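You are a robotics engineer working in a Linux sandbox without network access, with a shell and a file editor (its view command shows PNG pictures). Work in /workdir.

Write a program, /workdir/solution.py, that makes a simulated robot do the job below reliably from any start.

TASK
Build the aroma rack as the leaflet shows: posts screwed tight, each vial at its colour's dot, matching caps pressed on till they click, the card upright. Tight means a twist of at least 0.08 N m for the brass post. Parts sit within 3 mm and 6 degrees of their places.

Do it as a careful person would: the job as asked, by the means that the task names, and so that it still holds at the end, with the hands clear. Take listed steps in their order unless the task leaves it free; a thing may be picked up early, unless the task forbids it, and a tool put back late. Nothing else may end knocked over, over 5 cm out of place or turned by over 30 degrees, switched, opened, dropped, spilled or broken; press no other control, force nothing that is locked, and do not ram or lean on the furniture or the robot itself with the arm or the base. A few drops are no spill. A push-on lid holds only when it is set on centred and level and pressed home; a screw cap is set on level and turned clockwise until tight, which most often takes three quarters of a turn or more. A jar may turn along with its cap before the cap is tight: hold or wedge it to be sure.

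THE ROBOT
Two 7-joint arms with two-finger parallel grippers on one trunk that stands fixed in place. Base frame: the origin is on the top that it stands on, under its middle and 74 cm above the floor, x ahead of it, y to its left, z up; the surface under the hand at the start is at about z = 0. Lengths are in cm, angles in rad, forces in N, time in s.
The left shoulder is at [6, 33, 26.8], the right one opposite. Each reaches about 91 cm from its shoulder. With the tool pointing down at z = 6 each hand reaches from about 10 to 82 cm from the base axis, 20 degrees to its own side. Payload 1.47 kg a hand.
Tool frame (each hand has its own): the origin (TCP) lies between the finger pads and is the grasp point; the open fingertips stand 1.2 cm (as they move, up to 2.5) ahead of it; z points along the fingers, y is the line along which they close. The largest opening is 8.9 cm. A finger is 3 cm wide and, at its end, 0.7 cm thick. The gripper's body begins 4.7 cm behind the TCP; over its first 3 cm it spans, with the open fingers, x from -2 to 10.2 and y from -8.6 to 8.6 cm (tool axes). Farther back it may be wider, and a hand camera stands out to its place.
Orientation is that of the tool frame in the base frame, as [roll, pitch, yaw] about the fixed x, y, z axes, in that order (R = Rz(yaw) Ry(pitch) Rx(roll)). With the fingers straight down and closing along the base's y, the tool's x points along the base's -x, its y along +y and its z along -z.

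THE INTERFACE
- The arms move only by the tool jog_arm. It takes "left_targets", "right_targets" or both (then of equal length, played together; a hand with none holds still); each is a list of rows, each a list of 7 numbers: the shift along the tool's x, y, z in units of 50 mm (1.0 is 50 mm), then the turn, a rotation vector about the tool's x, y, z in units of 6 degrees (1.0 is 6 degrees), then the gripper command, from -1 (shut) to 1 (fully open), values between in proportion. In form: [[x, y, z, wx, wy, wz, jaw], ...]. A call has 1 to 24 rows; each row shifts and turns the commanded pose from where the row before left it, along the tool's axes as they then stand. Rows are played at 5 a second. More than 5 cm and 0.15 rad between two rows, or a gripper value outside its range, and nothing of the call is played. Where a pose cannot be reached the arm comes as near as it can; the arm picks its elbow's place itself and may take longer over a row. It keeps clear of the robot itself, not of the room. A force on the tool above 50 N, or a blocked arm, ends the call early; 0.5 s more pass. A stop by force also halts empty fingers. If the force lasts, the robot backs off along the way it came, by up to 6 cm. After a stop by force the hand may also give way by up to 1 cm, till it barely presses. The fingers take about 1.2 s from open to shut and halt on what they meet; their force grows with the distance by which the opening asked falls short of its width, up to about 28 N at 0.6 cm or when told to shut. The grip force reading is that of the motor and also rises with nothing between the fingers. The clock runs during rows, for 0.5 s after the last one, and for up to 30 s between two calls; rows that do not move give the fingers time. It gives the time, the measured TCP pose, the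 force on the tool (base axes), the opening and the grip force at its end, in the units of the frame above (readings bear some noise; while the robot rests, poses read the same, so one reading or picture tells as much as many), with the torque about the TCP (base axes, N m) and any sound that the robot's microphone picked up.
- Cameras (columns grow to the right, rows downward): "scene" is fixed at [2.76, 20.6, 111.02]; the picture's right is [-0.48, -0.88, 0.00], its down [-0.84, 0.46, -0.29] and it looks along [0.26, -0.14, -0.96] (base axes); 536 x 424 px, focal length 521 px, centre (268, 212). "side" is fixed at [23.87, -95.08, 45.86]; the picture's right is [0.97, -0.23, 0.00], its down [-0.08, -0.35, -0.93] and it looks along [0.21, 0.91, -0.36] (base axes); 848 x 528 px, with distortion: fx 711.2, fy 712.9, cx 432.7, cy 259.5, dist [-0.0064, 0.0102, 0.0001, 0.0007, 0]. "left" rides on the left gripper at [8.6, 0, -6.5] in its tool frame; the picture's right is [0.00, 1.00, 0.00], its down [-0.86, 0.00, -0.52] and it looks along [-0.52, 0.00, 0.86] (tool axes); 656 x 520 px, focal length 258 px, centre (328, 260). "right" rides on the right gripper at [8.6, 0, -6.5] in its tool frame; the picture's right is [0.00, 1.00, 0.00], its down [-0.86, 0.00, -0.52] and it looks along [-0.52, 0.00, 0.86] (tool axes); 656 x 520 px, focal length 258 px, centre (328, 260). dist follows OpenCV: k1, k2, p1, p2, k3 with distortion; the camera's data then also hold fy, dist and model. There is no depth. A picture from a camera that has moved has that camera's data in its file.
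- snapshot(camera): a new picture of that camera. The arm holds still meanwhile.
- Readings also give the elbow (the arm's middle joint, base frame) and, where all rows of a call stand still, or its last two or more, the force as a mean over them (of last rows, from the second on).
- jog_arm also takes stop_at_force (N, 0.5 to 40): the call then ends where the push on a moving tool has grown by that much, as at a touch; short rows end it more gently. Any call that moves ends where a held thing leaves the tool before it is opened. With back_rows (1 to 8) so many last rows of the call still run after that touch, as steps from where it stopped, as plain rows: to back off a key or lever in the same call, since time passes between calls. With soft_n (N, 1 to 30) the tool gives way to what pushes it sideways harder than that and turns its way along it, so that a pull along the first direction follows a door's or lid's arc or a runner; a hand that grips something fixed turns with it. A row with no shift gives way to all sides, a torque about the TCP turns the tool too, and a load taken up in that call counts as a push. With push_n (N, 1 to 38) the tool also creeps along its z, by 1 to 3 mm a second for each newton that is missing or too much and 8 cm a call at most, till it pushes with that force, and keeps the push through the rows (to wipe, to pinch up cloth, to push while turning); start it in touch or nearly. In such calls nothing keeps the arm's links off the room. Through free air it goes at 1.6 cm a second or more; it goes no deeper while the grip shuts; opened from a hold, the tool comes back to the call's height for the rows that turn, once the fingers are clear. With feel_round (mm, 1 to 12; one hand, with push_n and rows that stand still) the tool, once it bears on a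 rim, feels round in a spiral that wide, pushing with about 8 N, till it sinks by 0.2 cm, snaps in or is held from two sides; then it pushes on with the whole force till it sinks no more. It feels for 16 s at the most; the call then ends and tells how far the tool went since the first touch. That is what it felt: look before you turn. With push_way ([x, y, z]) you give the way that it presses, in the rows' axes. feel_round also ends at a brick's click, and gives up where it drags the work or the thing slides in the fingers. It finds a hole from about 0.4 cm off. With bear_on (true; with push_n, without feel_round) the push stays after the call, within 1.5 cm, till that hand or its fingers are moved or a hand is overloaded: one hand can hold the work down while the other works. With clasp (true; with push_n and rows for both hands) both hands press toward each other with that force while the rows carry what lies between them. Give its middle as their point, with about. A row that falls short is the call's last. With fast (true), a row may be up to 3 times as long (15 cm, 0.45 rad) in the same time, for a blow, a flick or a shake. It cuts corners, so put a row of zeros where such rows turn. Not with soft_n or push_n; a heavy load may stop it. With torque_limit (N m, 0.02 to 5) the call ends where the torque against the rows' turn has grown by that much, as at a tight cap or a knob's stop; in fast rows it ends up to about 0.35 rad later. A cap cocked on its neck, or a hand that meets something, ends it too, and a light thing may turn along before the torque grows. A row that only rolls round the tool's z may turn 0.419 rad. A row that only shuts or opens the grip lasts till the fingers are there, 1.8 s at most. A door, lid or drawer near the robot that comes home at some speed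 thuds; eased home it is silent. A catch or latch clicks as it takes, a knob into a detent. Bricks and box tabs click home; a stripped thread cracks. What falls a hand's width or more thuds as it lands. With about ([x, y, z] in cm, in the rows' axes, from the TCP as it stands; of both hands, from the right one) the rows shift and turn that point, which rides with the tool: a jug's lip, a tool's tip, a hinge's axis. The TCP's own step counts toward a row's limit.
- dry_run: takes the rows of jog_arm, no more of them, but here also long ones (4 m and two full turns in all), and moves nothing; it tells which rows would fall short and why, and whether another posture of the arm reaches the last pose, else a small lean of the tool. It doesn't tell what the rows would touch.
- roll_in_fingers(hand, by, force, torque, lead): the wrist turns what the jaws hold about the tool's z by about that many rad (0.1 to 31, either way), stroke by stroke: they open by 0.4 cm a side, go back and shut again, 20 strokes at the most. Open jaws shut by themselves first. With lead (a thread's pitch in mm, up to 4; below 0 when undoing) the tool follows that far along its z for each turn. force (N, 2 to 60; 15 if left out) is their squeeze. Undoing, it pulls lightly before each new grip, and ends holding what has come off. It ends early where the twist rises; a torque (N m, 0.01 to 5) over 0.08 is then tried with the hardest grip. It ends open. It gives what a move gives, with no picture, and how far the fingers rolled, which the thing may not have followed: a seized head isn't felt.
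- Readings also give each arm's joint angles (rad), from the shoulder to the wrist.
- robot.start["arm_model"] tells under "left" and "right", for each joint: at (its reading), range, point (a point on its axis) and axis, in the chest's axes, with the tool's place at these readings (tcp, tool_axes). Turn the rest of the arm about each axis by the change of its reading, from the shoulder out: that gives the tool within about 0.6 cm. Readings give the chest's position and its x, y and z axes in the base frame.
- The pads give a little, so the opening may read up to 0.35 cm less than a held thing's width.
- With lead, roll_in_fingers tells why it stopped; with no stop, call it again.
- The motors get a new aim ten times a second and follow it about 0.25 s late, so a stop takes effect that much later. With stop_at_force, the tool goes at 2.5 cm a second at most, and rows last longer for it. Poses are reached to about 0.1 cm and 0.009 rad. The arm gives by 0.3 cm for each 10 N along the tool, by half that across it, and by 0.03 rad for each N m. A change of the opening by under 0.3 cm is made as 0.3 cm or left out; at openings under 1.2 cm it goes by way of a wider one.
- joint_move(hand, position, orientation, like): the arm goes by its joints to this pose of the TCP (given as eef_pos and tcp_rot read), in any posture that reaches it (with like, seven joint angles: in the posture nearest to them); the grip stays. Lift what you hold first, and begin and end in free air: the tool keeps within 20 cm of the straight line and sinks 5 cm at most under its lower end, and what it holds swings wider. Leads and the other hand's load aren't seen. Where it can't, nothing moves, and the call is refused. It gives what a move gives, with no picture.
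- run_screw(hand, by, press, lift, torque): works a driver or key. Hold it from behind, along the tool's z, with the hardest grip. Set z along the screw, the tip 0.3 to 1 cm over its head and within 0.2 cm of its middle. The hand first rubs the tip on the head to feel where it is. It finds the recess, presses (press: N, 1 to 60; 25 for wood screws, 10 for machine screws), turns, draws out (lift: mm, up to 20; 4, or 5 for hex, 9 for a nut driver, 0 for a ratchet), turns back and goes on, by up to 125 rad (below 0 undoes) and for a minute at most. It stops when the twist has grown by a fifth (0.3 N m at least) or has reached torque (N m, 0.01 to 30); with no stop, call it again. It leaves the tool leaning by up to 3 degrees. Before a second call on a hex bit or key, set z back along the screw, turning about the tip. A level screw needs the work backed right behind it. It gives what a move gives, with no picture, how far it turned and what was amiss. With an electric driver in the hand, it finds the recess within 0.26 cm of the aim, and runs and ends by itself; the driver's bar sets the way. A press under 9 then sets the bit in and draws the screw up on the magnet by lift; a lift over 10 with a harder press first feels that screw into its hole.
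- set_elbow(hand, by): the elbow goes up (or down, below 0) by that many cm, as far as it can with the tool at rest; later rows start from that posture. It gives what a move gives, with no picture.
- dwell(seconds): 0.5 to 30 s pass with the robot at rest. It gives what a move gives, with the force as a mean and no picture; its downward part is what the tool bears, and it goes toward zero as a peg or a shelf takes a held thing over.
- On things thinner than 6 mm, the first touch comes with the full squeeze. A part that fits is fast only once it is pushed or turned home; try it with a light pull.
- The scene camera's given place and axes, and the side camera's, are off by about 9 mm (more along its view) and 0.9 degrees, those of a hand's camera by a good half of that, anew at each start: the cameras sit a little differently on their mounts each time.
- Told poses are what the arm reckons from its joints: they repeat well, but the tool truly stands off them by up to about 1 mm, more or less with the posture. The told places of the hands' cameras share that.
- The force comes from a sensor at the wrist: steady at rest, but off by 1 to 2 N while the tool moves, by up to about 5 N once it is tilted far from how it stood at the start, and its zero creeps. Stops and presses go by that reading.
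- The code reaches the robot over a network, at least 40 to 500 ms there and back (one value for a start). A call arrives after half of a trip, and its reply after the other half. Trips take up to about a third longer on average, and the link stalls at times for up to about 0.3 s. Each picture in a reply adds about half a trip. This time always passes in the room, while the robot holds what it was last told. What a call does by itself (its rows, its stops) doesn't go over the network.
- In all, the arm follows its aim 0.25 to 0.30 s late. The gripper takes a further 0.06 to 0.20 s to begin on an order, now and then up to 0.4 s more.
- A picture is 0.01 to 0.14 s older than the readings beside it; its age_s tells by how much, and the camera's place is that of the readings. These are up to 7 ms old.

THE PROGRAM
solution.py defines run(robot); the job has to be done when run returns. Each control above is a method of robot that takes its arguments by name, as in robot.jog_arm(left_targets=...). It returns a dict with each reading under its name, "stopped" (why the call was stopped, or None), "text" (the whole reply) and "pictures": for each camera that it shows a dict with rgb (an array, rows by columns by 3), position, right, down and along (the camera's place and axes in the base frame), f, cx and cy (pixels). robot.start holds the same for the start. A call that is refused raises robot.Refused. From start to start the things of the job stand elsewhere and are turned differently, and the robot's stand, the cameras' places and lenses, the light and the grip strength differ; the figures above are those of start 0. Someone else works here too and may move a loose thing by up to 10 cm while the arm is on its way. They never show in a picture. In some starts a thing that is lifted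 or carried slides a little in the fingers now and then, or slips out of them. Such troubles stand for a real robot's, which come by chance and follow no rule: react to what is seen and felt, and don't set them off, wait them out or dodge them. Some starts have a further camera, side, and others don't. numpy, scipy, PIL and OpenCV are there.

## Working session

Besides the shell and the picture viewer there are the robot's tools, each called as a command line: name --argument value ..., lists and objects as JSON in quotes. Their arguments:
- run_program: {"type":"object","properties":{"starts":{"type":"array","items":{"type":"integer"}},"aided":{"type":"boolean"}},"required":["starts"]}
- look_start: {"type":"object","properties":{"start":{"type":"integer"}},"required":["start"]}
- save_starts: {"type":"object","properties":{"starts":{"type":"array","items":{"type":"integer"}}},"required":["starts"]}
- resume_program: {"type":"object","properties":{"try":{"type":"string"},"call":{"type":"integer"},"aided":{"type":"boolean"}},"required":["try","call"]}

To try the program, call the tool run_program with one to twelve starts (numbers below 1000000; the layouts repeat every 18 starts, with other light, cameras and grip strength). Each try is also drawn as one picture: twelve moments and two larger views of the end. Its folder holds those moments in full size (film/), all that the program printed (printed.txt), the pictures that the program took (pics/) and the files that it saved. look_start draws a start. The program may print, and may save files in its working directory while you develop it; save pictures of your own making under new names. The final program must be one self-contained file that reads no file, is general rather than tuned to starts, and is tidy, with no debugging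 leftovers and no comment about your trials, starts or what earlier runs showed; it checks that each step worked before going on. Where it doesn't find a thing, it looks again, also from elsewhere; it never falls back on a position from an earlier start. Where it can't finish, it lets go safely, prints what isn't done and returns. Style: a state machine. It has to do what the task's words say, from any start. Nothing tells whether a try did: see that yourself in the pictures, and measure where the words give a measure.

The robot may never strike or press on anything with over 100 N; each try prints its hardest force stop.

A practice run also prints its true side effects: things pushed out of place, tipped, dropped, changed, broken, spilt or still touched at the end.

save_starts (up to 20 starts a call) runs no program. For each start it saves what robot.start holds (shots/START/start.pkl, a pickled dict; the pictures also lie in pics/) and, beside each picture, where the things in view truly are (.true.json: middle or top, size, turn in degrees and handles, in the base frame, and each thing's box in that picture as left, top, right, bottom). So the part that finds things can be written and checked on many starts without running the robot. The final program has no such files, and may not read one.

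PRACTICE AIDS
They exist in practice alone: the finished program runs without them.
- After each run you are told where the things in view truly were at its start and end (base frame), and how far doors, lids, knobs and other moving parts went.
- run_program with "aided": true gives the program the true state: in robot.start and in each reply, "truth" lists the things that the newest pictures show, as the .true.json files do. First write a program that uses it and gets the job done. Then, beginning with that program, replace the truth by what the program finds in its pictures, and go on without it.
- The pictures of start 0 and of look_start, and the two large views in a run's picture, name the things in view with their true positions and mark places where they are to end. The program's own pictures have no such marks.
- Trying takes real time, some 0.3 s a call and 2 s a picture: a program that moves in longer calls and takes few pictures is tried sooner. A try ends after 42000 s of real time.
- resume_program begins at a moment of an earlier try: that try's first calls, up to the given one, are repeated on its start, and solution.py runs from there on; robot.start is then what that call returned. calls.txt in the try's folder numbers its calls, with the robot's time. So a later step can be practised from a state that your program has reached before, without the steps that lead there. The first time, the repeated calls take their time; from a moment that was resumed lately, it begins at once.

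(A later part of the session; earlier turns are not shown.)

View /workdir/v/a.png

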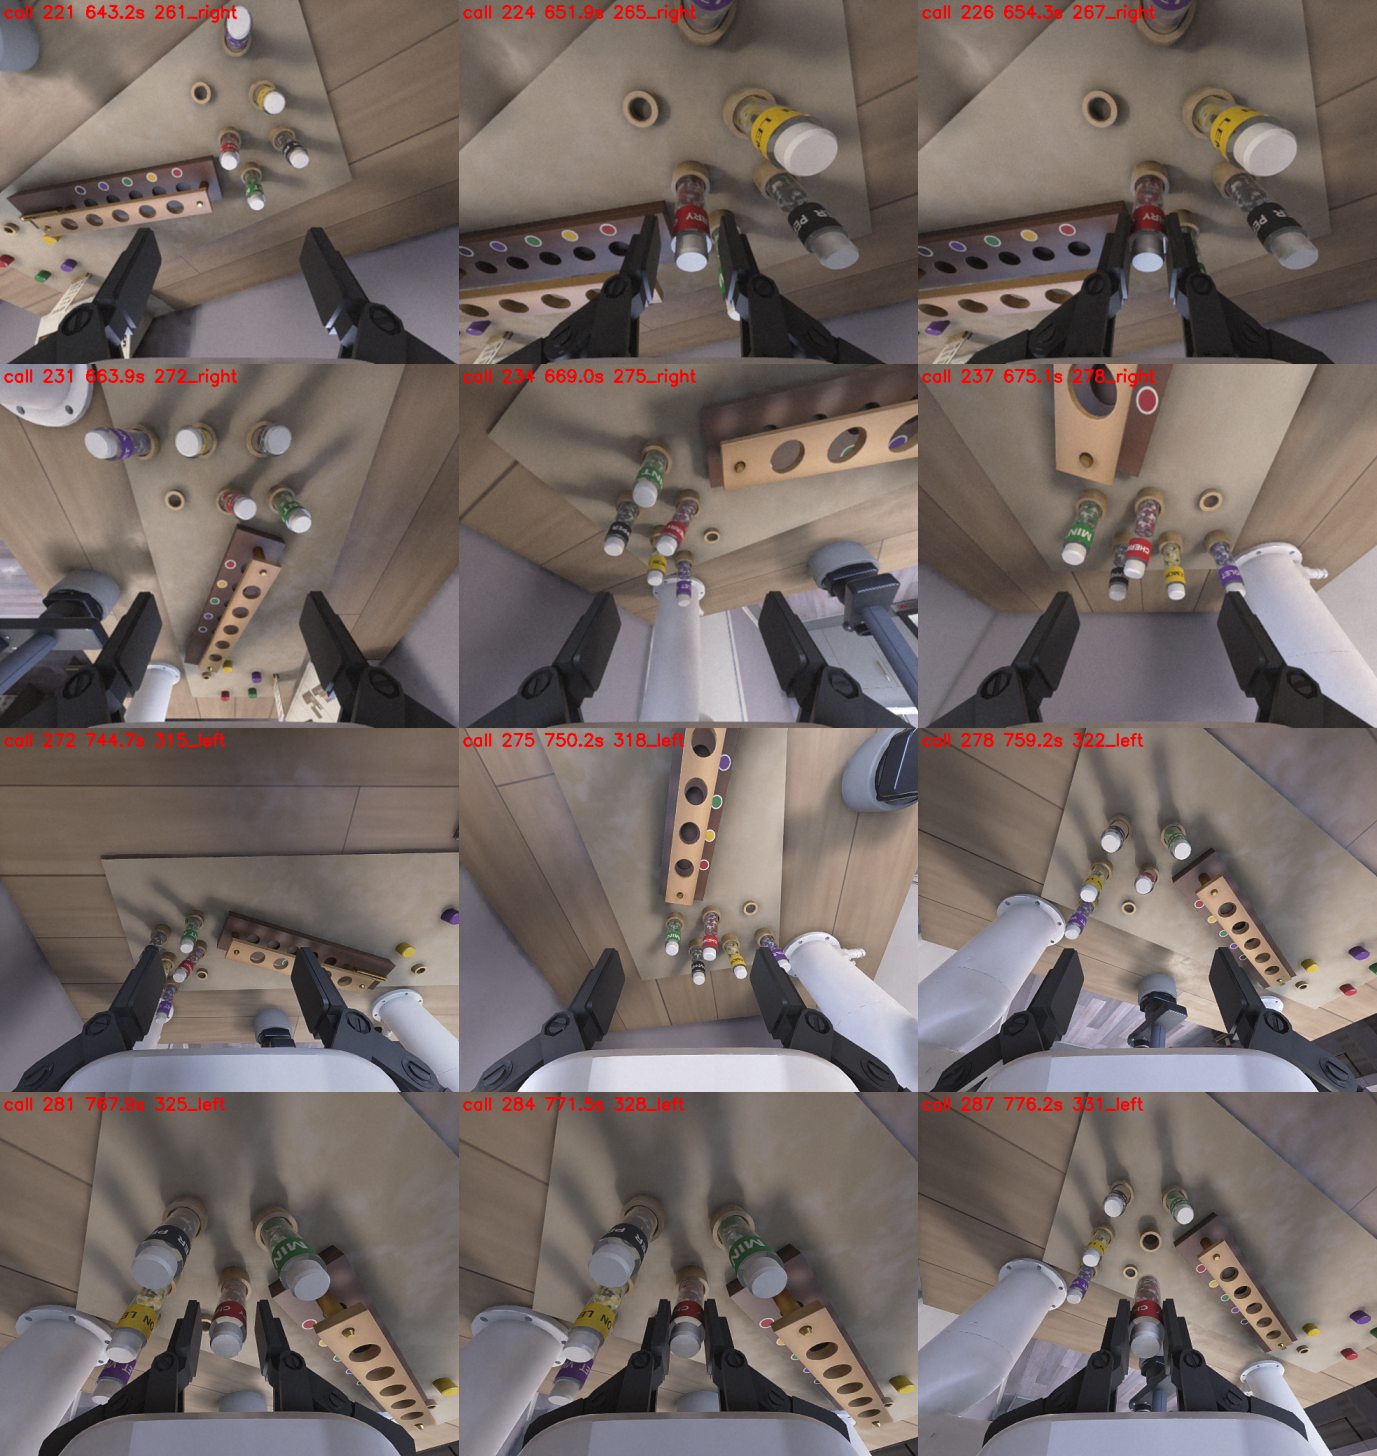

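```bash
cd /workdir && cat src/j_hands.py src/k_fit.py
```

```text
# ---------------------------------------------------------------------------------------------
# Taking and setting down
# ---------------------------------------------------------------------------------------------

TOUCH = 5.0
# Fingers that shut from wider than this swing forward so far that they would ram the ground if they missed.
WIDE_GRIP = 5.0
# How far a held part may have moved: as the fingers shut, while they hold it, and once it has slid.
# The axes are those of the finger pads, with z downward.
SHUT_DOUBT = np.array([0.03, 0.03, 0.003, 0.003, 0.003, 0.003])
HELD_DOUBT = np.array([0.003, 0.003, 0.05, 0.001, 0.003, 0.001])
SLID_DOUBT = np.array([0.02, 0.003, 0.15, 0.001, 0.02, 0.001])
SLIDES = [(slide, 0) for slide in (0.35, 0.8, 1.3, 1.9)]
SWINGS = [(0.2, swing * DEG) for swing in symmetric(2, 5, 9, 14, 20)]
# How each part may slide down and swing between the pads; a cap may also creep up, and the card is gauged by touch.
MISHAPS = {"base": SLIDES + SWINGS, "rail": SLIDES + SWINGS, "post": SLIDES, "vial": SLIDES,
           "cap": SLIDES + [(-0.5, 0)]}
# The offsets, along and across the pads, at which a part that has caught on a rim is lowered again; a card that
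# is held by its edges only has to find the line of its slot.
FEELERS = [np.zeros(3)] + [radius * level((first + angle) * DEG) for radius, first in
                           ((0.1, 0), (0.2, 0), (0.2, 45), (0.3, 0)) for angle in (0, 180, 90, 270)]
EDGE_FEELERS = [0.065 * step * EX for step in symmetric(*range(8))]
HOLDER_DEPTHS = {"post": RING_HEIGHT, "vial": CUP_HEIGHT, "card": CARD_STAND[2]}


class Hands:
    """Takes a part, carries it and sets it down, looking and feeling at each step."""

    def __init__(self, body, eyes):
        self.body, self.eyes, self.world = body, eyes, eyes.world
        self.grips = GripPlanner(body.planner)
        self.part = self.carry = self.hand = self.origin = self.width = self.score = None

    @property
    def is_holding(self):
        return self.hand is not None and self.body.load[self.hand] is not None

    @property
    def is_by_edges(self):
        return self.part.kind == "card" and self.carry.grip.width == CARD[0]

    def matched(self, frame, like):
        """The part's pose, turned about its own symmetry to be nearest to the other pose."""
        if self.part.kind in PAINTED:
            return pose(frame[:3, 3], align(like[:3, 2], frame[:3, 2]) @ like[:3, :3])
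        return min(frame @ symmetries(self.part.kind), key=lambda option: gap(option, like)[1])

    def tool_for(self, frame):
        return frame @ inverse(self.body.load[self.hand][1])

    def held_pose(self):
        return self.body.tool(self.hand) @ self.body.load[self.hand][1]

    def height_over(self, frame):
        return self.held_pose()[2, 3] - frame[2, 3]

    def approach(self, part, carry):
        """Brings the open fingers down around the part, having looked again where it is."""
        body, eyes, hand, grip, way = self.body, self.eyes, carry.hand, carry.grip, carry.pick
        self.part, self.carry, self.hand = part, carry, hand
        cramped = body.planner.arm_gap(hand, way.posture[None], OPEN)[0] < 0
        body.reach(hand, shifted(way.tool, way.rise * EZ), way.posture, grip.opening if cramped else OPEN)
        views = [eyes.snap(hand)]
        eyes.review(views, [part])
        if not eyes.confirm(part, views, SURE / 2 if part.kind in PAINTED else SURE):
            raise Lost(part, "is not at its place")
        tool = self.matched(part.pose, way.frame) @ grip.tool
        if self.grips.squeeze(part, tool[None], grip, 0.04)[0] == np.inf:
            raise Trouble(f"the {part.name} needs another grip")
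        body.jaw[hand] = grip.opening
        body.go(hand, shifted(tool, way.rise * EZ), speed=6, settle=5)
        body.retreat[hand] = body.aim[hand]
        if not body.move(hand, tool, stop_at_force=TOUCH):
            note("touched", body.tool(hand)[:3, 3] - tool[:3, 3], sound(body))
            if not body.reading["stopped"] or gap(body.tool(hand), tool)[0] > 0.25:
                raise Lost(part, "could not be reached")
            body.go(hand, shifted(body.aim[hand], 0.08 * EZ))
        close = [eyes.snap(hand)]
        if eyes.in_view(part, close) > 0.25:
            if eyes.refit(part, close)[0] < SURE / 3 or not eyes.confirm(part, views + close, SURE / 2):
                raise Lost(part, "has left its place")
        self.origin = self.matched(part.pose, way.frame)
        aside = (self.origin @ grip.tool - body.tool(hand))[:3, 3] * (1, 1, 0)
        if length(aside) > 0.05:
            body.go(hand, shifted(body.aim[hand], aside), stop_at_force=TOUCH)
        if self.is_by_edges:
            room = np.min(body.planner.hand_gaps(body.aim[hand][None], grip.width, [part]))
            body.move(hand, shifted(body.aim[hand], -np.clip(room, 0.15, 0.7) * EZ), speed=1, stop_at_force=TOUCH)
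        body.heard = []

    def lift(self):
        """Shuts the fingers on the part and raises it clear of the things around.

        Where the arm gives way along the line of closing, the part stood off its supposed place by that much.
        """
        body, part, hand, grip = self.body, self.part, self.hand, self.carry.grip
        aimed = body.tool(hand)
        self.width = body.set_jaw(hand, grip.width - 1.1 if grip.width > WIDE_GRIP else 0.0)
        note("grip", self.width, body.reading[hand + "_grip_force"], body.force(hand))
        if not -min(0.45, grip.width / 2) < self.width - grip.width < 0.25:
            raise Lost(part, "is not between the fingers")
        given = (body.tool(hand) - aimed)[:3, 3] @ aimed[:3, 1]
        self.origin = shifted(self.origin, given * aimed[:3, 1])
        body.load[hand], self.score = (part, inverse(body.tool(hand)) @ self.origin), 0.0
        self.check_load(SHUT_DOUBT)
        body.go(hand, shifted(body.aim[hand], 2.5 * EZ), speed=4, settle=0)
        body.back_off(hand)
        self.check_load()

    def feel_load(self):
        if self.body.opening(self.hand) < self.width - min(0.4, self.width / 2):
            self.part.last, self.part.pose = middle_of(self.part, self.held_pose()), None
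            self.body.load[self.hand] = None
            raise Lost(self.part, "has slipped out of the fingers")

    def check_load(self, doubt=HELD_DOUBT):
        """Makes sure that the part is still held, and finds how it sits in the fingers; gives the view."""
        self.feel_load()
        part, in_hand = self.body.load[self.hand]
        view, hiders = self.eyes.snap(self.hand), self.world.things([part])
        across = view.tool[:3, 1]
        along = unit(np.cross(EZ, across))
        pinch = pose(apply(view.tool, 1.5 * EZ), np.column_stack([along, across, np.cross(along, across)]))

        def fitted(slide, swing, leeway):
            start = pinch @ pose(slide * EZ, turn(swing * EY)) @ inverse(pinch) @ view.tool @ in_hand
            frame = fit(OUTLINES[part.kind], start, [view], leeway, NEAR, pinch, hiders)
            return merit(part, frame, [view], hiders), frame

        score, frame = fitted(0, 0, doubt)
        if score < min(0.55, self.score - 0.1) and part.kind in MISHAPS:
            best = max((fitted(*mishap, SLID_DOUBT) for mishap in MISHAPS[part.kind]), key=lambda option: option[0])
            score, frame = best if best[0] > score + 0.18 else (score, frame)
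        found = inverse(view.tool) @ frame
        note("in hand", score, found[:3, 3] - in_hand[:3, 3],
             turn_vector(found[:3, :3] @ in_hand[:3, :3].T) / DEG, self.body.opening(self.hand), part=part, frame=frame)
        self.body.load[self.hand], part.pose, self.score = (part, found), frame, score
        return view

    def bring(self, way):
        """Carries the part to the top of the way down and gives a view from there."""
        body, hand = self.body, self.hand
        body.reach(hand, shifted(way.tool, way.rise * EZ), way.posture)
        body.rest()
        body.retreat[hand] = body.aim[hand]
        return self.check_load()

    def lower(self, frame, entry, home):
        """Lowers the part from over a rim that is entry above the pose until it bears less than home above it."""
        body, hand = self.body, self.hand
        across = unit(body.tool(hand)[:3, 1] * (1, 1, 0))
        feelers = EDGE_FEELERS if self.is_by_edges else FEELERS
        for x, y, _ in feelers if entry else feelers[:1]:
            goal = shifted(self.tool_for(frame), x * np.cross(EZ, across) + y * across)
            for height, speed in ((entry + 0.5, 3), (-0.9, 1.5)):
                unhindered = body.move(hand, shifted(goal, height * EZ), speed=speed, stop_at_force=TOUCH)
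                self.feel_load()
            if unhindered:
                raise Trouble(f"the {self.part.name} finds nothing to rest on")
            note("lowered", (round(float(x), 2), round(float(y), 2)), body.tool(hand)[:3, 3] - goal[:3, 3], body.force(hand), sound(body))
            if self.height_over(frame) > home:
                self.check_load()
            if self.height_over(frame) < home:
                return
            body.go(hand, shifted(body.aim[hand], max(0.3, entry + 0.6 - self.height_over(frame)) * EZ), speed=3)
        raise Trouble(f"the {self.part.name} does not go down to its place")

    def gauge(self, frame):
        """Feels how far down the part hangs by setting it on flat ground, where it has the given pose."""
        body, hand = self.body, self.hand
        above = shifted(self.tool_for(frame), self.height_over(frame) * EZ)
        if body.move(hand, above, shifted(self.tool_for(frame), -1.0 * EZ), stop_at_force=TOUCH):
            self.feel_load()
            raise Trouble(f"the {self.part.name} does not touch down")
        note("gauged", self.height_over(frame), sound(body))
        body.load[hand] = self.part, inverse(body.tool(hand)) @ shifted(self.held_pose(), -self.height_over(frame) * EZ)

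    def release(self, frame):
        self.body.set_jaw(self.hand, self.carry.grip.opening)
        self.body.load[self.hand] = None
        self.body.take_aim(self.hand)
        self.world.place(self.part, frame)

    def set_down(self, way, frame, entry=0.0):
        """Carries the held part to a free place, lowers it until it bears and lets go."""
        hand, part = self.hand, self.part
        self.eyes.review([self.bring(way)], [part])
        self.lower(frame, entry, 0.8)
        self.release(frame)
        self.body.back_off(hand)
        if not self.eyes.confirm(part, [self.eyes.snap(hand)]):
            raise Lost(part, "did not stay where it was set")

    def put_back(self):
        """Sets the held part down where it was taken from."""
        self.feel_load()
        entry = 0.0 if is_lying(self.origin) else HOLDER_DEPTHS.get(self.part.kind, 0.0)
        self.set_down(self.carry.pick, self.origin, entry)

    def put_aside(self):
        """Lowers the held part where the hand is until it bears on something, and lets go."""
        body, hand = self.body, self.hand
        if body.retreat[hand] is None:
            body.retreat[hand] = body.aim[hand]
        body.move(hand, shifted(body.aim[hand], -self.held_pose()[2, 3] * EZ), stop_at_force=TOUCH)
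        self.release(self.held_pose())
        self.part.doubted = True

    def poise(self, part, stroke, aside=0.0):
        """Brings the shut fingertips over the start of a stroke and looks whether the part is still there."""
        body, hand, way = self.body, stroke.hand, stroke.pick
        self.part, self.carry, self.hand = part, stroke, hand
        body.reach(hand, shifted(way.tool, way.rise * EZ + aside), way.posture, 0.0)
        if not self.eyes.confirm(part, [self.eyes.snap(hand)], SURE / 2) or gap(part.pose, way.frame)[0] > 0.6:
            raise Lost(part, "is not at its place")
        body.retreat[hand] = body.aim[hand]

    def roll(self, part, stroke):
        """Lays the shut fingertips lightly on a round part and draws them back, so that it rolls along."""
        body, hand, start = self.body, stroke.hand, stroke.pick.tool
        way, inward = unit((stroke.place.frame - stroke.pick.frame)[:3, 3]), start[:3, 2]
        self.poise(part, stroke, STEP_BACK * way)
        part.doubted = True
        body.go(hand, shifted(start, -0.6 * inward), stop_at_force=TOUCH)
        if body.move(hand, shifted(start, 0.4 * inward), speed=0.4, stop_at_force=TOUCH / 2):
            raise Lost(part, "is not under the fingertips")
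        note("laid on", (body.tool(hand) - start)[:3, 3] @ inward, body.force(hand), sound(body))
        pressed = shifted(body.aim[hand], 0.3 * inward)
        end = shifted(pressed, (stroke.place.tool - start)[:3, 3])
        body.move(hand, pressed, pressed, end, shifted(end, 2.0 * (way + EZ)), speed=5)
        part.pose = stroke.place.frame
        body.back_off(hand)

    def slide(self, part, stroke):
        """Slides the part along with the shut fingertips; it has to be looked at afresh afterward.

        The card's edge is so low that the fingertips first have to feel where the ground is.
        """
        body, hand, way = self.body, stroke.hand, stroke.pick
        self.poise(part, stroke)
        if not body.move(hand, way.tool, stop_at_force=TOUCH) and gap(body.tool(hand), way.tool)[0] > 0.25:
            raise Lost(part, "could not be reached")
        if part.kind == "card" and body.planner.hand_gaps(way.tool[None], 0.0)[0][0] < 0.35:
            body.move(hand, shifted(body.aim[hand], -0.7 * EZ), speed=1, stop_at_force=TOUCH / 2)
            note("ground", (body.tool(hand) - way.tool)[:3, 3], body.force(hand), sound(body))
            body.go(hand, shifted(body.aim[hand], 0.1 * EZ), speed=1)
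        shift = (stroke.place.tool - way.tool)[:3, 3]
        body.move(hand, shifted(body.aim[hand], shift), speed=2, stop_at_force=TOUCH)
        share = (body.tool(hand) - way.tool)[:3, 3] @ shift / (shift @ shift)
        note("pushed", share, (body.tool(hand) - way.tool)[:3, 3], body.force(hand), sound(body))
        part.pose, part.doubted = between(way.frame, stroke.place.frame, share), True
        body.go(hand, shifted(body.aim[hand], -0.5 * unit(shift)), speed=4)
        body.back_off(hand)

    def withdraw(self):
        """Opens an empty hand that is down among the things and lifts it clear."""
        if self.hand is not None and self.body.retreat[self.hand] is not None:
            self.body.set_jaw(self.hand, self.carry.grip.opening)
            self.body.back_off(self.hand)


# ---------------------------------------------------------------------------------------------
# Fitting parts to the rack
# ---------------------------------------------------------------------------------------------

# How far above its seat a part first meets the rack, and how far above it may come to rest.
ENTRY = {"post": STUD_HEIGHT, "rail": POST_LENGTH - POST_SHOULDER, "vial": POCKET_DEPTH + POST_SHOULDER + RAIL[2],
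         "cap": 1.3, "card": HOLDER[2]}
HOME = {"post": 0.62, "rail": 0.25, "vial": 0.3, "cap": 0.45, "card": 0.7}
ON_POINT, UPRIGHT = 0.96, 1.4 * DEG
CANT, GUIDING = 12 * DEG, 15.0
TIGHT, THREAD, PRESSES = 0.12, 1.0, (24, 33, 40)


class Fitter:
    """Lowers a held part into its seat on the rack and fastens it there."""

    def __init__(self, hands):
        self.hands, self.body, self.eyes, self.world = hands, hands.body, hands.eyes, hands.world

    def sight(self, seat, view):
        """Where the view shows the seat to be; a cap's seat goes with its vial, which has some play."""
        world, eyes, part = self.world, self.eyes, self.hands.part
        least = 0.3 if part is world.rail else 0.12
        if eyes.in_view(world.base, [view]) > least and not eyes.confirm(world.base, [view], SURE / 2):
            raise Lost(world.base, "is not at its place")
        frame = world.base.pose @ seat
        if part.kind == "cap":
            vial = world.vials[COLOURS.index(part.colour)]
            score, found = eyes.refit(vial, [view])
            if score < SURE / 4:
                vial.unseat()
                raise Lost(vial, "is no longer in its seat")
            aside = (apply(found, STOPPER[1] * EZ) - frame[:3, 3]) * (1, 1, 0)
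            note("vial top", score, aside, part=vial, frame=found)
            frame = shifted(frame, aside) if score > SURE and length(aside) < 0.35 else frame
        return self.hands.matched(frame, self.hands.carry.place.frame)

    def peer(self):
        """A view of the base past the held rail, which hides it from straight above."""
        hand, across = self.hands.hand, self.world.base.pose[:3, 1]
        self.body.move(hand, shifted(self.body.aim[hand], math.copysign(8.0, across[0]) * across), stop_at_force=TOUCH)
        return self.hands.check_load()

    def insert(self, seat):
        """Lowers the held part into the seat, having looked where that is from afar and from close by."""
        hands, kind = self.hands, self.hands.part.kind
        view = hands.bring(hands.carry.place)
        frame = self.sight(seat, self.peer() if kind == "rail" else view)
        over = ENTRY[kind] + (2.0 if kind == "cap" else 0.9)
        if kind == "card":
            hands.gauge(shifted(frame, -2.0 * self.world.base.pose[:3, 1]))
            self.body.go(hands.hand, shifted(self.body.aim[hands.hand], over * EZ), speed=4)
        self.body.go(hands.hand, shifted(hands.tool_for(frame), over * EZ), stop_at_force=TOUCH)
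        frame = self.sight(seat, hands.check_load())
        if kind == "post":
            hands.lower(frame, ENTRY[kind], ON_POINT)
            if self.coax(frame):
                return
            self.body.go(hands.hand, shifted(self.body.aim[hands.hand], 0.9 * EZ), speed=3, stop_at_force=TOUCH)
            frame = self.sight(seat, hands.check_load())
        if hands.is_by_edges:
            self.sidle(frame)
        else:
            hands.lower(frame, ENTRY[kind], HOME[kind])

    def sidle(self, frame):
        """Enters a card that is held by its edges corner first, slides it to the slot's end and rights it there."""
        body, hands, hand = self.body, self.hands, self.hands.hand
        along, across = self.world.base.pose[:3, :2].T
        corner = frame[:3, 3] + CARD[0] / 2 * along
        hands.lower(shifted(swung(frame, corner, CANT * across), -0.7 * along), ENTRY["card"], HOME["card"])
        body.go(hand, shifted(body.aim[hand], 0.6 * EZ), speed=2)
        body.move(hand, shifted(body.aim[hand], 1.2 * along), speed=0.8, stop_at_force=TOUCH)
        note("sidled", (hands.held_pose() - swung(frame, corner, CANT * across))[:3, 3] @ self.world.base.pose[:3, :3], body.force(hand), sound(body))
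        body.go(hand, shifted(body.aim[hand], -0.08 * along), speed=1)
        upright = swung(body.aim[hand], corner + ENTRY["card"] * EZ, -CANT * across)
        if body.move(hand, upright, speed=2, stop_at_force=GUIDING):
            note("righted", (hands.held_pose() - frame)[:3, 3] @ self.world.base.pose[:3, :3], body.force(hand))
            body.move(hand, shifted(upright, -1.2 * EZ), speed=1, stop_at_force=TOUCH)
        note("sunk", (hands.held_pose() - frame)[:3, 3] @ self.world.base.pose[:3, :3], body.force(hand), sound(body))
        hands.feel_load()
        if hands.height_over(frame) > HOME["card"]:
            raise Trouble("the card does not go down to its place")

    def coax(self, frame):
        """Works a post that has caught on the point of its stud down onto it; tells whether it went."""
        body, hands, hand = self.body, self.hands, self.hands.hand
        rolls = [0.08] * 5 + [-0.08] * 10 + [0.08] * 5
        wiggle = [body.row(hand, np.eye(4), flat_pose(0, 0, 0, roll)) for roll in rolls], dict(push_n=7, soft_n=2)
        spiral = body.still_rows(hand, 4), dict(push_n=9, feel_round=2)
        for rows, options in (wiggle, spiral, wiggle, spiral):
            if hands.height_over(frame) < HOME["post"]:
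                break
            body.call("jog_arm", **{hand + "_targets": rows}, **options)
            body.take_aim(hand)
            hands.feel_load()
            note("coax", list(options), hands.height_over(frame), body.force(hand), sound(body))
        return hands.height_over(frame) < HOME["post"]

    def screw(self, seat):
        """Turns the post down its stud; tells whether it came to bear the torque."""
        body, hand = self.body, self.hands.hand
        wrist, tight = body.posture(hand)[6], False
        self.world.place(self.hands.part, self.world.base.pose @ seat)
        body.load[hand] = None
        for _ in range(4):
            reply = body.call("roll_in_fingers", hand=hand, by=20.0, force=15, torque=TIGHT, lead=THREAD)
            note("roll", sound(body), self.body.tool(hand)[:3, 3] - body.aim[hand][:3, 3])
            tight = "torque" in (reply["stopped"] or "")
            if tight:
                break
        body.take_aim(hand)
        self.hands.release(self.world.base.pose @ seat)
        back = (wrist - body.posture(hand)[6]) * body.planner.arms[hand].wrist_sense
        body.go(hand, *[body.aim[hand] @ flat_pose(0, 0, 0, back * step / 4) for step in (1, 2, 3, 4)])
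        return tight

    def press(self):
        """Lets go of the cap on its vial and presses it with the shut fingertips; tells whether it clicked."""
        body, hands, hand = self.body, self.hands, self.hands.hand
        cap = hands.held_pose() if hands.is_holding else hands.part.pose
        hands.release(cap)
        top = pose(apply(cap, (CAP_HEIGHT + reach_of_tips(0.0)) * EZ), body.aim[hand][:3, :3])
        body.go(hand, shifted(body.aim[hand], (CAP_HEIGHT + 0.6) * EZ), speed=4, settle=0)
        body.set_jaw(hand, 0.0)
        body.go(hand, shifted(top, 0.5 * EZ), speed=4)
        for force in PRESSES:
            if self.has_clicked():
                break
            body.move(hand, shifted(top, -1.8 * EZ), speed=1.0, stop_at_force=force)
            note("press", force, body.tool(hand)[:3, 3] - top[:3, 3], body.force(hand), sound(body))
        return self.has_clicked()

    def has_clicked(self):
        return any(word in sound for sound in self.body.heard for word in ("snap", "click"))

    def steady(self, seat):
        """Lets go of the card in its slot and rights it between the barely open fingers while it leans."""
        body, hands, hand = self.body, self.hands, self.hands.hand
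        frame = hands.matched(self.world.base.pose @ seat, hands.carry.place.frame)
        if not hands.is_holding:
            body.go(hand, frame @ hands.carry.grip.tool, speed=2, stop_at_force=TOUCH)
        hands.release(frame)
        for attempt in range(9):
            body.rest()
            lean = self.lean(seat, [self.eyes.snap(hand)])
            if abs(lean) < UPRIGHT:
                return
            if attempt:
                body.go(hand, shifted(body.aim[hand], math.copysign(0.06, lean) * self.world.base.pose[:3, 1]), speed=1)
            body.set_jaw(hand, CARD[1] + 0.06)
            note("guided", body.opening(hand))
            body.rest(1.0)
            body.set_jaw(hand, hands.carry.grip.opening)

    def lean(self, seat, views):
        """By what angle about its lower edge the card leans in the slot."""
        slot = self.world.base.pose @ seat
        _, frame = fit_card_in_slot(slot, views, self.world.things([self.world.card]), across=0.03)
        note("lean", turn_vector(slot[:3, :3].T @ frame[:3, :3])[0] / DEG, part=self.world.card, frame=frame)
        return turn_vector(slot[:3, :3].T @ frame[:3, :3])[0]

    def shows_card(self, views):
        """Looks at the card's face to tell whether it stands in its slot; edge-on, the empty slot looks much alike."""
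        card, slot = self.world.card, self.world.base.pose @ self.world.card.seat
        middle, hiders = apply(slot, CARD_DOTS[2, 2] * EZ), self.world.things([card])
        views = self.eyes.look_at(middle, without=[card], distances=(19, 24), normal=slot[:3, 1]) or views
        score, frame = fit_card_in_slot(slot, views, hiders)
        note("face", score, count_dots(frame, views, hiders), unit(views[0].frame[:3, 3] - middle) @ slot[:3, 1], part=card, frame=frame)
        return score > 0.5 or count_dots(frame, views, hiders) > 1

    def is_seated(self, part, seat, views):
        """Whether the views bear out that the part is in its seat; the pale card shows less well than the rest."""
        frame, hiders = self.world.base.pose @ seat, self.world.things([part])
        outline, doubt = OUTLINES[part.kind], doubt_of(0.03, 0.2, 0.004, 0.003)
        fits = [fit(outline, shifted(frame, rise * EZ), views, doubt, hiders=hiders) for rise in (0.0, 0.5, 1.0)]
        score = max(merit(part, found, views, hiders) - 0.08 * (found[2, 3] - frame[2, 3]) for found in fits)
        note("seated", part.name, score, part=part, frame=frame)
        return score > (SURE / 2 if part.kind == "card" else SURE)
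```

```bash
cd /workdir && cat src/a_head.py src/c_world.py; cat dev/ds.py
```

```text
"""Builds the aroma rack: base, posts, rail, vials, caps and card, in the leaflet's order.

Lengths are in cm, angles in rad, forces in N.  A pose is a 4 x 4 matrix in the base frame.
"""
import itertools
import math
from collections import Counter, defaultdict, namedtuple

import cv2
import numpy as np
from scipy.optimize import linear_sum_assignment
from scipy.sparse.csgraph import dijkstra
from scipy.spatial.transform import Rotation

HANDS = ("left", "right")
OTHER = {"left": "right", "right": "left"}
EX, EY, EZ = np.eye(3)
DEG = math.pi / 180


# ---------------------------------------------------------------------------------------------
# Geometry
# ---------------------------------------------------------------------------------------------

def turn(vector):
    return Rotation.from_rotvec(vector).as_matrix()


def turn_vector(matrix):
    return Rotation.from_matrix(matrix).as_rotvec()


def pose(position=(0, 0, 0), rotation=None):
    result = np.eye(4)
    result[:3, 3] = position
    if rotation is not None:
        result[:3, :3] = rotation
    return result


def flat_pose(x, y, z, yaw=0.0):
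    return pose((x, y, z), turn(EZ * yaw))


def inverse(frame):
    return pose(-frame[:3, :3].T @ frame[:3, 3], frame[:3, :3].T)


def apply(frame, points):
    return np.asarray(points, float) @ frame[:3, :3].T + frame[:3, 3]


def shifted(frame, shift):
    result = np.array(frame)
    result[..., :3, 3] += shift
    return result


def swung(frame, pivot, vector):
    """The pose turned by the rotation vector about the pivot."""
    return pose(pivot, turn(vector)) @ shifted(frame, -pivot)


def twist(step):
    """The pose of a small step given as shift and rotation vector."""
    return pose(step[:3], turn(step[3:]))


def unit(vector):
    vector = np.asarray(vector, float)
    return vector / np.maximum(np.linalg.norm(vector, axis=-1, keepdims=True), 1e-9)


def length(vector):
    return float(np.linalg.norm(vector))


def symmetric(*angles):
    return [sign * angle for angle in angles for sign in ((1, -1) if angle else (1,))]


def heading(vector):
    return math.atan2(vector[1], vector[0])


def level(angle):
    return np.array([math.cos(angle), math.sin(angle), 0.0])


def angle_between(a, b):
    return math.acos(np.clip(unit(a) @ unit(b), -1, 1))


def align(a, b):
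    """The shortest rotation that takes direction a to direction b."""
    axis = np.cross(a, b)
    if length(axis) < 1e-9:
        axis = np.cross(a, EX if abs(unit(a)[0]) < 0.9 else EY)
    return turn(unit(axis) * angle_between(a, b))


def axis_pose(position, axis):
    return pose(position, align(EZ, axis))


def lying_pose(position, yaw):
    """A pose whose z is level and points toward the yaw, with its y up."""
    return pose(position, np.column_stack([np.cross(EZ, level(yaw)), EZ, level(yaw)]))


def tilt(frame):
    return angle_between(frame[:3, 2], EZ)


def is_lying(frame):
    return abs(frame[2, 2]) < 0.7


def tool_down(yaw, pitch=0.0, roll=0.0):
    """Fingers down, camera toward yaw; pitch > 0 lowers the camera, roll leans over a finger."""
    return turn(EZ * yaw) @ np.diag([1.0, -1.0, -1.0]) @ turn(-EY * pitch) @ turn(EX * roll)


def gap(a, b):
    """Distance and angle between two poses."""
    return length(a[:3, 3] - b[:3, 3]), length(turn_vector(a[:3, :3].T @ b[:3, :3]))


def between(a, b, share):
    step = turn_vector(a[:3, :3].T @ b[:3, :3]) * share
    return pose(a[:3, 3] + (b[:3, 3] - a[:3, 3]) * share, a[:3, :3] @ turn(step))


# ---------------------------------------------------------------------------------------------
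# The kit, the work board and the room
# ---------------------------------------------------------------------------------------------
# A part's frame has its origin in the middle of its foot and z up; x runs along the base (toward
# the card slot), the rail and the card.

BOARD = np.array([32.0, 80.0, 0.9])
BOARD_TOP = BOARD[2]
BOARD_CUPS = [(-2.5, 25), (-5.5, 32), (4.5, 25), (-12.5, 32), (1.5, 32)]
BOARD_RINGS = [(-10.4, 25), (-10.4, -25)]
BOARD_CARD_STAND = (9.5, -28)
CUP_RADIUS, CUP_HEIGHT, RING_RADIUS, RING_HEIGHT = 1.72, 2.2, 1.33, 1.0
CARD_STAND = np.array([1.5, 6.0, 1.2])

BASE = np.array([38.0, 7.8, 2.2])
RAIL = np.array([28.0, 4.0, 0.9])
CARD = np.array([7.0, 0.3, 9.0])
# The card's coloured dots, which both of its faces bear, and their radius.
CARD_DOTS, CARD_DOT_RADIUS = np.array([(2.13, CARD[1] / 2, 6.6 - 1.1 * row) for row in range(5)]), 0.4
HOLES = 4.4 * np.arange(-2, 3)
HOLE_RADIUS, PIN_HOLE_RADIUS, PIN_HOLE_X = 1.275, 0.42, 12.6
ROW_X, ROW_Y, DOT_Y, DOT_Z = -4.0, 0.3, -2.81, 2.265
DOT_RADIUS, DOT_RIM_RADIUS, POCKET_DEPTH = 0.65, 0.87, 1.0
STUD_RADIUS, STUD_HEIGHT = 0.3, 1.0
SLOT_X, HOLDER = 14.38, np.array([7.96, 1.18, 1.18])
POST_RADIUS, POST_SHOULDER, PIN_RADIUS, PIN_TOP, POST_LENGTH = 0.79, 4.2, 0.385, 5.2, 5.6
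VIAL_RADIUS, BAND, STOPPER_RADIUS, STOPPER, VIAL_LENGTH = 1.21, (6.28, 8.48), 0.96, (8.65, 9.6), 9.7
CAP_RADIUS, CAP_BORE, CAP_RIM, CAP_HEIGHT, CAP_SEAT = 1.33, 1.0, 1.74, 1.85, 8.58
HEIGHTS = {"base": BASE[2], "rail": RAIL[2], "card": CARD[2], "post": POST_LENGTH, "vial": VIAL_LENGTH,
           "cap": CAP_HEIGHT}
COLOURS = ("red", "yellow", "green", "purple", "black")


class Solid:
    """A box, or a cylinder about its z, given by its middle's pose and its half sizes."""

    def __init__(self, frame, half, is_round=False):
        self.frame, self.half, self.is_round = frame, np.array(half, float), is_round
        self.extent = np.abs(frame[:3, :3]) @ self.half
        self.ball = (*frame[:3, 3], length(self.half))

    def moved(self, frame):
        return Solid(frame @ self.frame, self.half, self.is_round)

    def distance(self, points):
        local = (points - self.frame[:3, 3]) @ self.frame[:3, :3]
        if self.is_round:
            beyond = np.stack([np.hypot(local[..., 0], local[..., 1]), np.abs(local[..., 2])], -1)
            beyond -= self.half[1:]
        else:
            beyond = np.abs(local) - self.half
        return np.linalg.norm(np.maximum(beyond, 0), axis=-1) + np.minimum(beyond.max(-1), 0)

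    def hides(self, points, eye, slack=0.04):
        """Which of the points lie behind the solid as seen from the eye."""
        start = (points - self.frame[:3, 3]) @ self.frame[:3, :3]
        way = (eye - self.frame[:3, 3]) @ self.frame[:3, :3] - start + 1e-9
        half = self.half - slack
        a, b = (-half - start) / way, (half - start) / way
        enter, leave = np.minimum(a, b), np.maximum(a, b)
        if self.is_round:
            square = (way[:, :2] ** 2).sum(1)
            nearest = -(start * way)[:, :2].sum(1) / square
            chord = (half[0] ** 2 - (start[:, :2] ** 2).sum(1)) / square + nearest ** 2
            chord = np.sign(chord) * np.sqrt(np.abs(chord))
            enter[:, 0], leave[:, 0] = nearest - chord, nearest + chord
        return np.maximum(enter.max(1), 0) < np.minimum(leave.min(1), 1)


def near_sight(solids, points, eye):
    """Those of the solids that come near enough to the lines from the points to the eye to hide any."""
    balls, middle = np.array([solid.ball for solid in solids]), points.mean(0)
    offsets, way = balls[:, :3] - middle, eye - middle
    offsets -= np.outer(np.clip(offsets @ way / (way @ way), 0, 1), way)
    spread = np.linalg.norm(points - middle, axis=1).max()
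    return itertools.compress(solids, np.linalg.norm(offsets, axis=1) < balls[:, 3] + spread)


def box(size, x=0.0, y=0.0, z=0.0):
    return Solid(pose((x, y, z + size[2] / 2)), np.array(size) / 2)


def cylinder(radius, height, x=0.0, y=0.0, z=0.0):
    return Solid(pose((x, y, z + height / 2)), (radius, radius, height / 2), True)


def clearance(solids, spheres, limit=6.0):
    """The least gap between the solids and each set of spheres, at most the limit."""
    points, radii = spheres[..., :3].reshape(-1, 3), spheres[..., 3].ravel()
    gaps = np.full(len(points), limit)
    pad = radii + limit
    low, high = points.min(0) - pad.max(), points.max(0) + pad.max()
    for solid in solids:
        middle = solid.frame[:3, 3]
        if (middle + solid.extent < low).any() or (middle - solid.extent > high).any():
            continue
        near = np.flatnonzero(points[:, 2] - pad < middle[2] + solid.extent[2])
        for axis in (1, 0):
            near = near[np.abs(points[near, axis] - middle[axis]) < pad[near] + solid.extent[axis]]
        gaps[near] = np.minimum(gaps[near], solid.distance(points[near]) - radii[near])
    return gaps.reshape(spheres.shape[:-1]).min(-1)


def place_spheres(frames, spheres):
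    """The spheres as they stand in each of the frames."""
    centres = np.swapaxes(frames[..., :3, :3] @ spheres[:, :3].T, -1, -2) + frames[..., None, :3, 3]
    return np.concatenate([centres, np.broadcast_to(spheres[:, 3:], centres.shape[:-1] + (1,))], -1)


def sphere_grid(xs, ys, zs, radius):
    return np.array([point + (radius,) for point in itertools.product(xs, ys, zs)], float)


SHAPES = {
    "base": [box(BASE), box(HOLDER, SLOT_X, ROW_Y, BASE[2])] + [
        cylinder(STUD_RADIUS, STUD_HEIGHT, ROW_X + x, ROW_Y, BASE[2]) for x in (-PIN_HOLE_X, PIN_HOLE_X)],
    "rail": [box(RAIL)],
    "card": [box(CARD)],
    "post": [cylinder(POST_RADIUS, POST_SHOULDER), cylinder(PIN_RADIUS, POST_LENGTH)],
    "vial": [cylinder(VIAL_RADIUS, BAND[1]), cylinder(STOPPER_RADIUS, STOPPER[1])],
    "cap": [cylinder(CAP_RADIUS, CAP_RIM)]}
COVERS = {
    "base": sphere_grid(np.linspace(-18.5, 18.5, 32), (-3.4, 0, 3.4), (0.6, 1.6), 0.6),
    "rail": sphere_grid(np.linspace(-13.6, 13.6, 30), (-1.55, 1.55), (0.45,), 0.45),
    "card": sphere_grid(np.linspace(-3.3, 3.3, 7), (0,), np.linspace(0.2, 8.8, 6), 0.2),
    "post": sphere_grid((0,), (0,), np.linspace(0.8, 4.8, 6), POST_RADIUS),
    "vial": sphere_grid((0,), (0,), np.linspace(1.2, 8.5, 8), VIAL_RADIUS),
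    "cap": np.array([tuple(0.45 * level(a))[:2] + (0.92, 0.92) for a in np.arange(6) * 60 * DEG])}
MAST = [cylinder(5.2, 5.5), cylinder(4.2, 10), box((20, 6.4, 3.8), -2.5, 0, 9.4),
        Solid(axis_pose((-8.4, 0, 40), (-13.8, 0, 56)), (2.5, 2.5, 30), True),
        box((24, 22, 40), -12, 0, 68)]


class Part:
    """One part of the kit; pose is None while its place is unknown."""

    def __init__(self, kind, colour=None, number=None):
        self.kind, self.colour, self.pose = kind, colour, None
        self.name = " ".join(str(word) for word in (colour, kind, number) if word)
        self.last = self.seat = None
        self.done = self.doubted = False

    def unseat(self):
        self.seat, self.done, self.doubted = None, False, True

    def solids(self):
        return [] if self.pose is None else [solid.moved(self.pose) for solid in SHAPES[self.kind]]


class World:
    """What is known about the places of the parts, the board and the room around it."""

    def __init__(self):
        self.board, self.least_y, self.frame, self.feet = None, -13.0, list(MAST), []
        self.base, self.rail, self.card = Part("base"), Part("rail"), Part("card")
        self.posts = [Part("post", number=number) for number in (1, 2)]
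        self.vials = [Part("vial", colour) for colour in COLOURS]
        self.caps = [Part("cap", colour) for colour in COLOURS]
        self.parts = [self.base, *self.posts, self.rail, *self.vials, *self.caps, self.card]
        self.dots = None

    def set_base(self, frame):
        """Places the base and every part that is seated on it."""
        self.base.pose = frame
        for part in self.parts:
            if part.seat is not None:
                part.pose = None if frame is None else frame @ part.seat

    def place(self, part, frame):
        if part is self.base:
            self.set_base(frame)
        part.pose, part.doubted = frame, False

    def free_seats(self, part):
        """Where the part may go, as poses on the base."""
        if part.kind == "post":
            seats = [flat_pose(ROW_X + x, ROW_Y, BASE[2]) for x in (-PIN_HOLE_X, PIN_HOLE_X)]
            return [seat for seat in seats if not any(np.array_equal(post.seat, seat) for post in self.posts)]
        if part.kind == "rail":
            return [flat_pose(ROW_X, ROW_Y, BASE[2] + POST_SHOULDER)]
        if part.kind == "card":
            return [flat_pose(SLOT_X, ROW_Y, BASE[2])]
        height = BASE[2] - POCKET_DEPTH + (CAP_SEAT if part.kind == "cap" else 0)
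        return [flat_pose(ROW_X + HOLES[self.dots.index(part.colour)], ROW_Y, height)]

    def seat_under(self, part):
        """The free seat in which the part stands already, if there is one."""
        for seat in self.free_seats(part):
            off = inverse(self.base.pose @ seat) @ part.pose
            higher_end = off[2, 3] + SHAPES[part.kind][0].half[0] * abs(off[2, 0])
            if length(off[:2, 3]) < 0.35 and higher_end < 0.75 and tilt(off) < 7 * DEG:
                return seat
        return None

    def card_slots(self):
        """The card's poses in its stand on the board and in its slot on the base."""
        stand = self.board @ flat_pose(*BOARD_CARD_STAND, BOARD_TOP, -math.pi / 2)
        return [stand] + ([] if self.base.pose is None else [self.base.pose @ self.free_seats(self.card)[0]])

    def slot_near(self, frame):
        """The slot in which a card at this pose stands, whichever face it shows; None if there is none."""
        for slot in self.card_slots():
            off = inverse(slot) @ frame
            if length(off[:3, 3]) < 1.0 and min(abs(off[0, 0]), off[2, 2]) > math.cos(10 * DEG):
                return slot
        return None

    def on_board(self, points, inset=0.0):
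        local = apply(inverse(self.board), points)
        return (np.abs(local[..., :2]) < BOARD[:2] / 2 - inset).all(-1)

    def is_perched(self, part):
        """Whether the part is a post that lies across the board's edge."""
        ends = apply(part.pose, [-0.8 * EZ, (POST_LENGTH + 0.8) * EZ])
        return part.kind == "post" and is_lying(part.pose) and self.on_board(ends).sum() == 1

    def floor(self, points):
        """The height of what bears a thing at these places: the base, the board or the table."""
        heights = np.where(self.on_board(points), BOARD_TOP, 0.0)
        if self.base.pose is None:
            return heights
        on_base = (np.abs(apply(inverse(self.base.pose), points)[..., :2]) < BASE[:2] / 2).all(-1)
        return np.where(on_base, self.base.pose[2, 3] + BASE[2], heights)

    def ground(self):
        table = [box((400, 400, 20), z=-20)]
        return table + ([box((44, 100, 12), 32, -3)] if self.board is None else [box(BOARD).moved(self.board)])

    def holders(self):
        if self.board is None:
            return []
        solids = [cylinder(CUP_RADIUS, CUP_HEIGHT, x, y, BOARD_TOP) for x, y in BOARD_CUPS]
        solids += [cylinder(RING_RADIUS, RING_HEIGHT, x, y, BOARD_TOP) for x, y in BOARD_RINGS]
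        solids.append(box(CARD_STAND, *BOARD_CARD_STAND, BOARD_TOP))
        return [solid.moved(self.board) for solid in solids]

    def around_board(self, solids):
        """The solids placed around the board, or around all its likely places while it is unseen."""
        boards = [flat_pose(29, y, 0) for y in (self.least_y, 9)] if self.board is None else [self.board]
        return [solid.moved(board) for board in boards for solid in solids]

    def walls(self):
        return self.around_board([box((200, 20, 200), 0, 72), box((20, 300, 200), 49)])

    def room(self):
        """The walls, the sill, the leaflet and its prop."""
        slope = turn(EY * math.atan2(14.6, 26.5))
        leaflet = Solid(pose(np.array([24.7, -38.5, 13.25]) + slope @ (4, 0, 0), slope), (4.2, 22, 15.6))
        return self.walls() + self.around_board([box((12, 150, 6), 39, -49, 30), leaflet, box((16, 44, 12), 32, -38.5)])

    def things(self, without=()):
        return self.feet + self.holders() + [s for part in self.parts if part not in without for s in part.solids()]

import sys,pickle,time; sys.path.insert(0,'/workdir/dev')
from lib import *
from viz import tile
np.set_printoptions(precision=2,suppress=True,linewidth=220)
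ALL=list(range(18))+[108,115]
def load(s):
    d=pickle.load(open(f'/workdir/data/{s}.pkl','rb')); mounts={h:np.eye(4) for h in HANDS}; views=[]
    for l in d['log']:
        p=dict(l['pic']); p['rgb']=cv2.imdecode(p['rgb'],1)
        v=View(p,camera_pose(p),l['cam'],l['tool'],l['opening'],mounts); v.tag=l['tag']; v.raw=p['rgb']; views.append(v)
    return views,d['truth'],d['start']
def get(truth,name): return [t for t in truth if name in t['name']]
def draw(v,items,scale=2,crop=None,hiders=()):
    im=cv2.resize(np.ascontiguousarray(v.raw[:,:,::-1]),None,fx=scale,fy=scale,interpolation=cv2.INTER_CUBIC)
    allp=[]
    for o,f in items:
        P,T=o.seen(f,v,hiders)
        for u in v.project(P):
            allp.append(u); cv2.circle(im,tuple(np.round(((u+0.5)*scale-0.5)*16).astype(int)),14,(0,255,0),-1,cv2.LINE_AA,4)
    if crop is not None:
        c=(v.project(np.array(crop[0],float))+0.5)*scale
        im=cv2.getRectSubPix(im,(crop[1],crop[1] if len(crop)<3 else crop[2]),tuple(map(float,np.round(c))))
    return im
def vortho(v,frame,xr,yr,res=0.02,grid=1):
    import viz
    return viz.ortho(v.raw,frame[:3,3],frame[:3,0],frame[:3,1],xr,yr,res,grid,pr=v.project)
def loadcal(s):
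    views,truth,start=load(s); m,F=pickle.load(open(f'/workdir/data/{s}.cal','rb')); views[0].mounts.update(m)
    w=World(); b=get(truth,'board')[0]; w.board=flat_pose(*b['centre'][:2],0,(b['yaw']+90)*DEG); w.base.pose=F
    return views,truth,w,start
import glob
def states(run):
    d=sorted(glob.glob('/workdir/runs/'+run+'*'))[0]; out={}
    with open(d+'/state.pkl','rb') as f:
        while True:
            try: s=pickle.load(f)
            except EOFError: break
            out[s['n']]=s
    return out
def view_of(s,mounts=None):
    p=dict(s['pic']); p['rgb']=cv2.imdecode(p['rgb'],1); told=camera_pose(p)
    v=View(p,told,s['hand'],told@s['tfc'],s['opening'],mounts or s['mounts']); v.raw=p['rgb']; return v
def world_at(s):
    w=World(); w.board=s['board']; pl=Planner(pickle.load(open('/workdir/data/3.world','rb'))[1],w)
    for p in w.parts: p.pose=s['poses'][p.name]; p.seat=s['seats'][p.name]
    return w,pl
def eyes_of(w):
    e=Eyes.__new__(Eyes); e.world=w; return e
def tname(p): return {'vial': NAMES.get(p.colour), 'cap': p.colour}.get(p.kind, p.kind)
def terr(p,truth):
    ts=[t for t in truth if tname(p) in t['name']]
    if p.pose is None or not ts: return None
    c=middle_of(p); t=min(ts,key=lambda t:length(c-t['centre'])); return c-t['centre'],tilt(p.pose)/DEG-t['tilt']
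```

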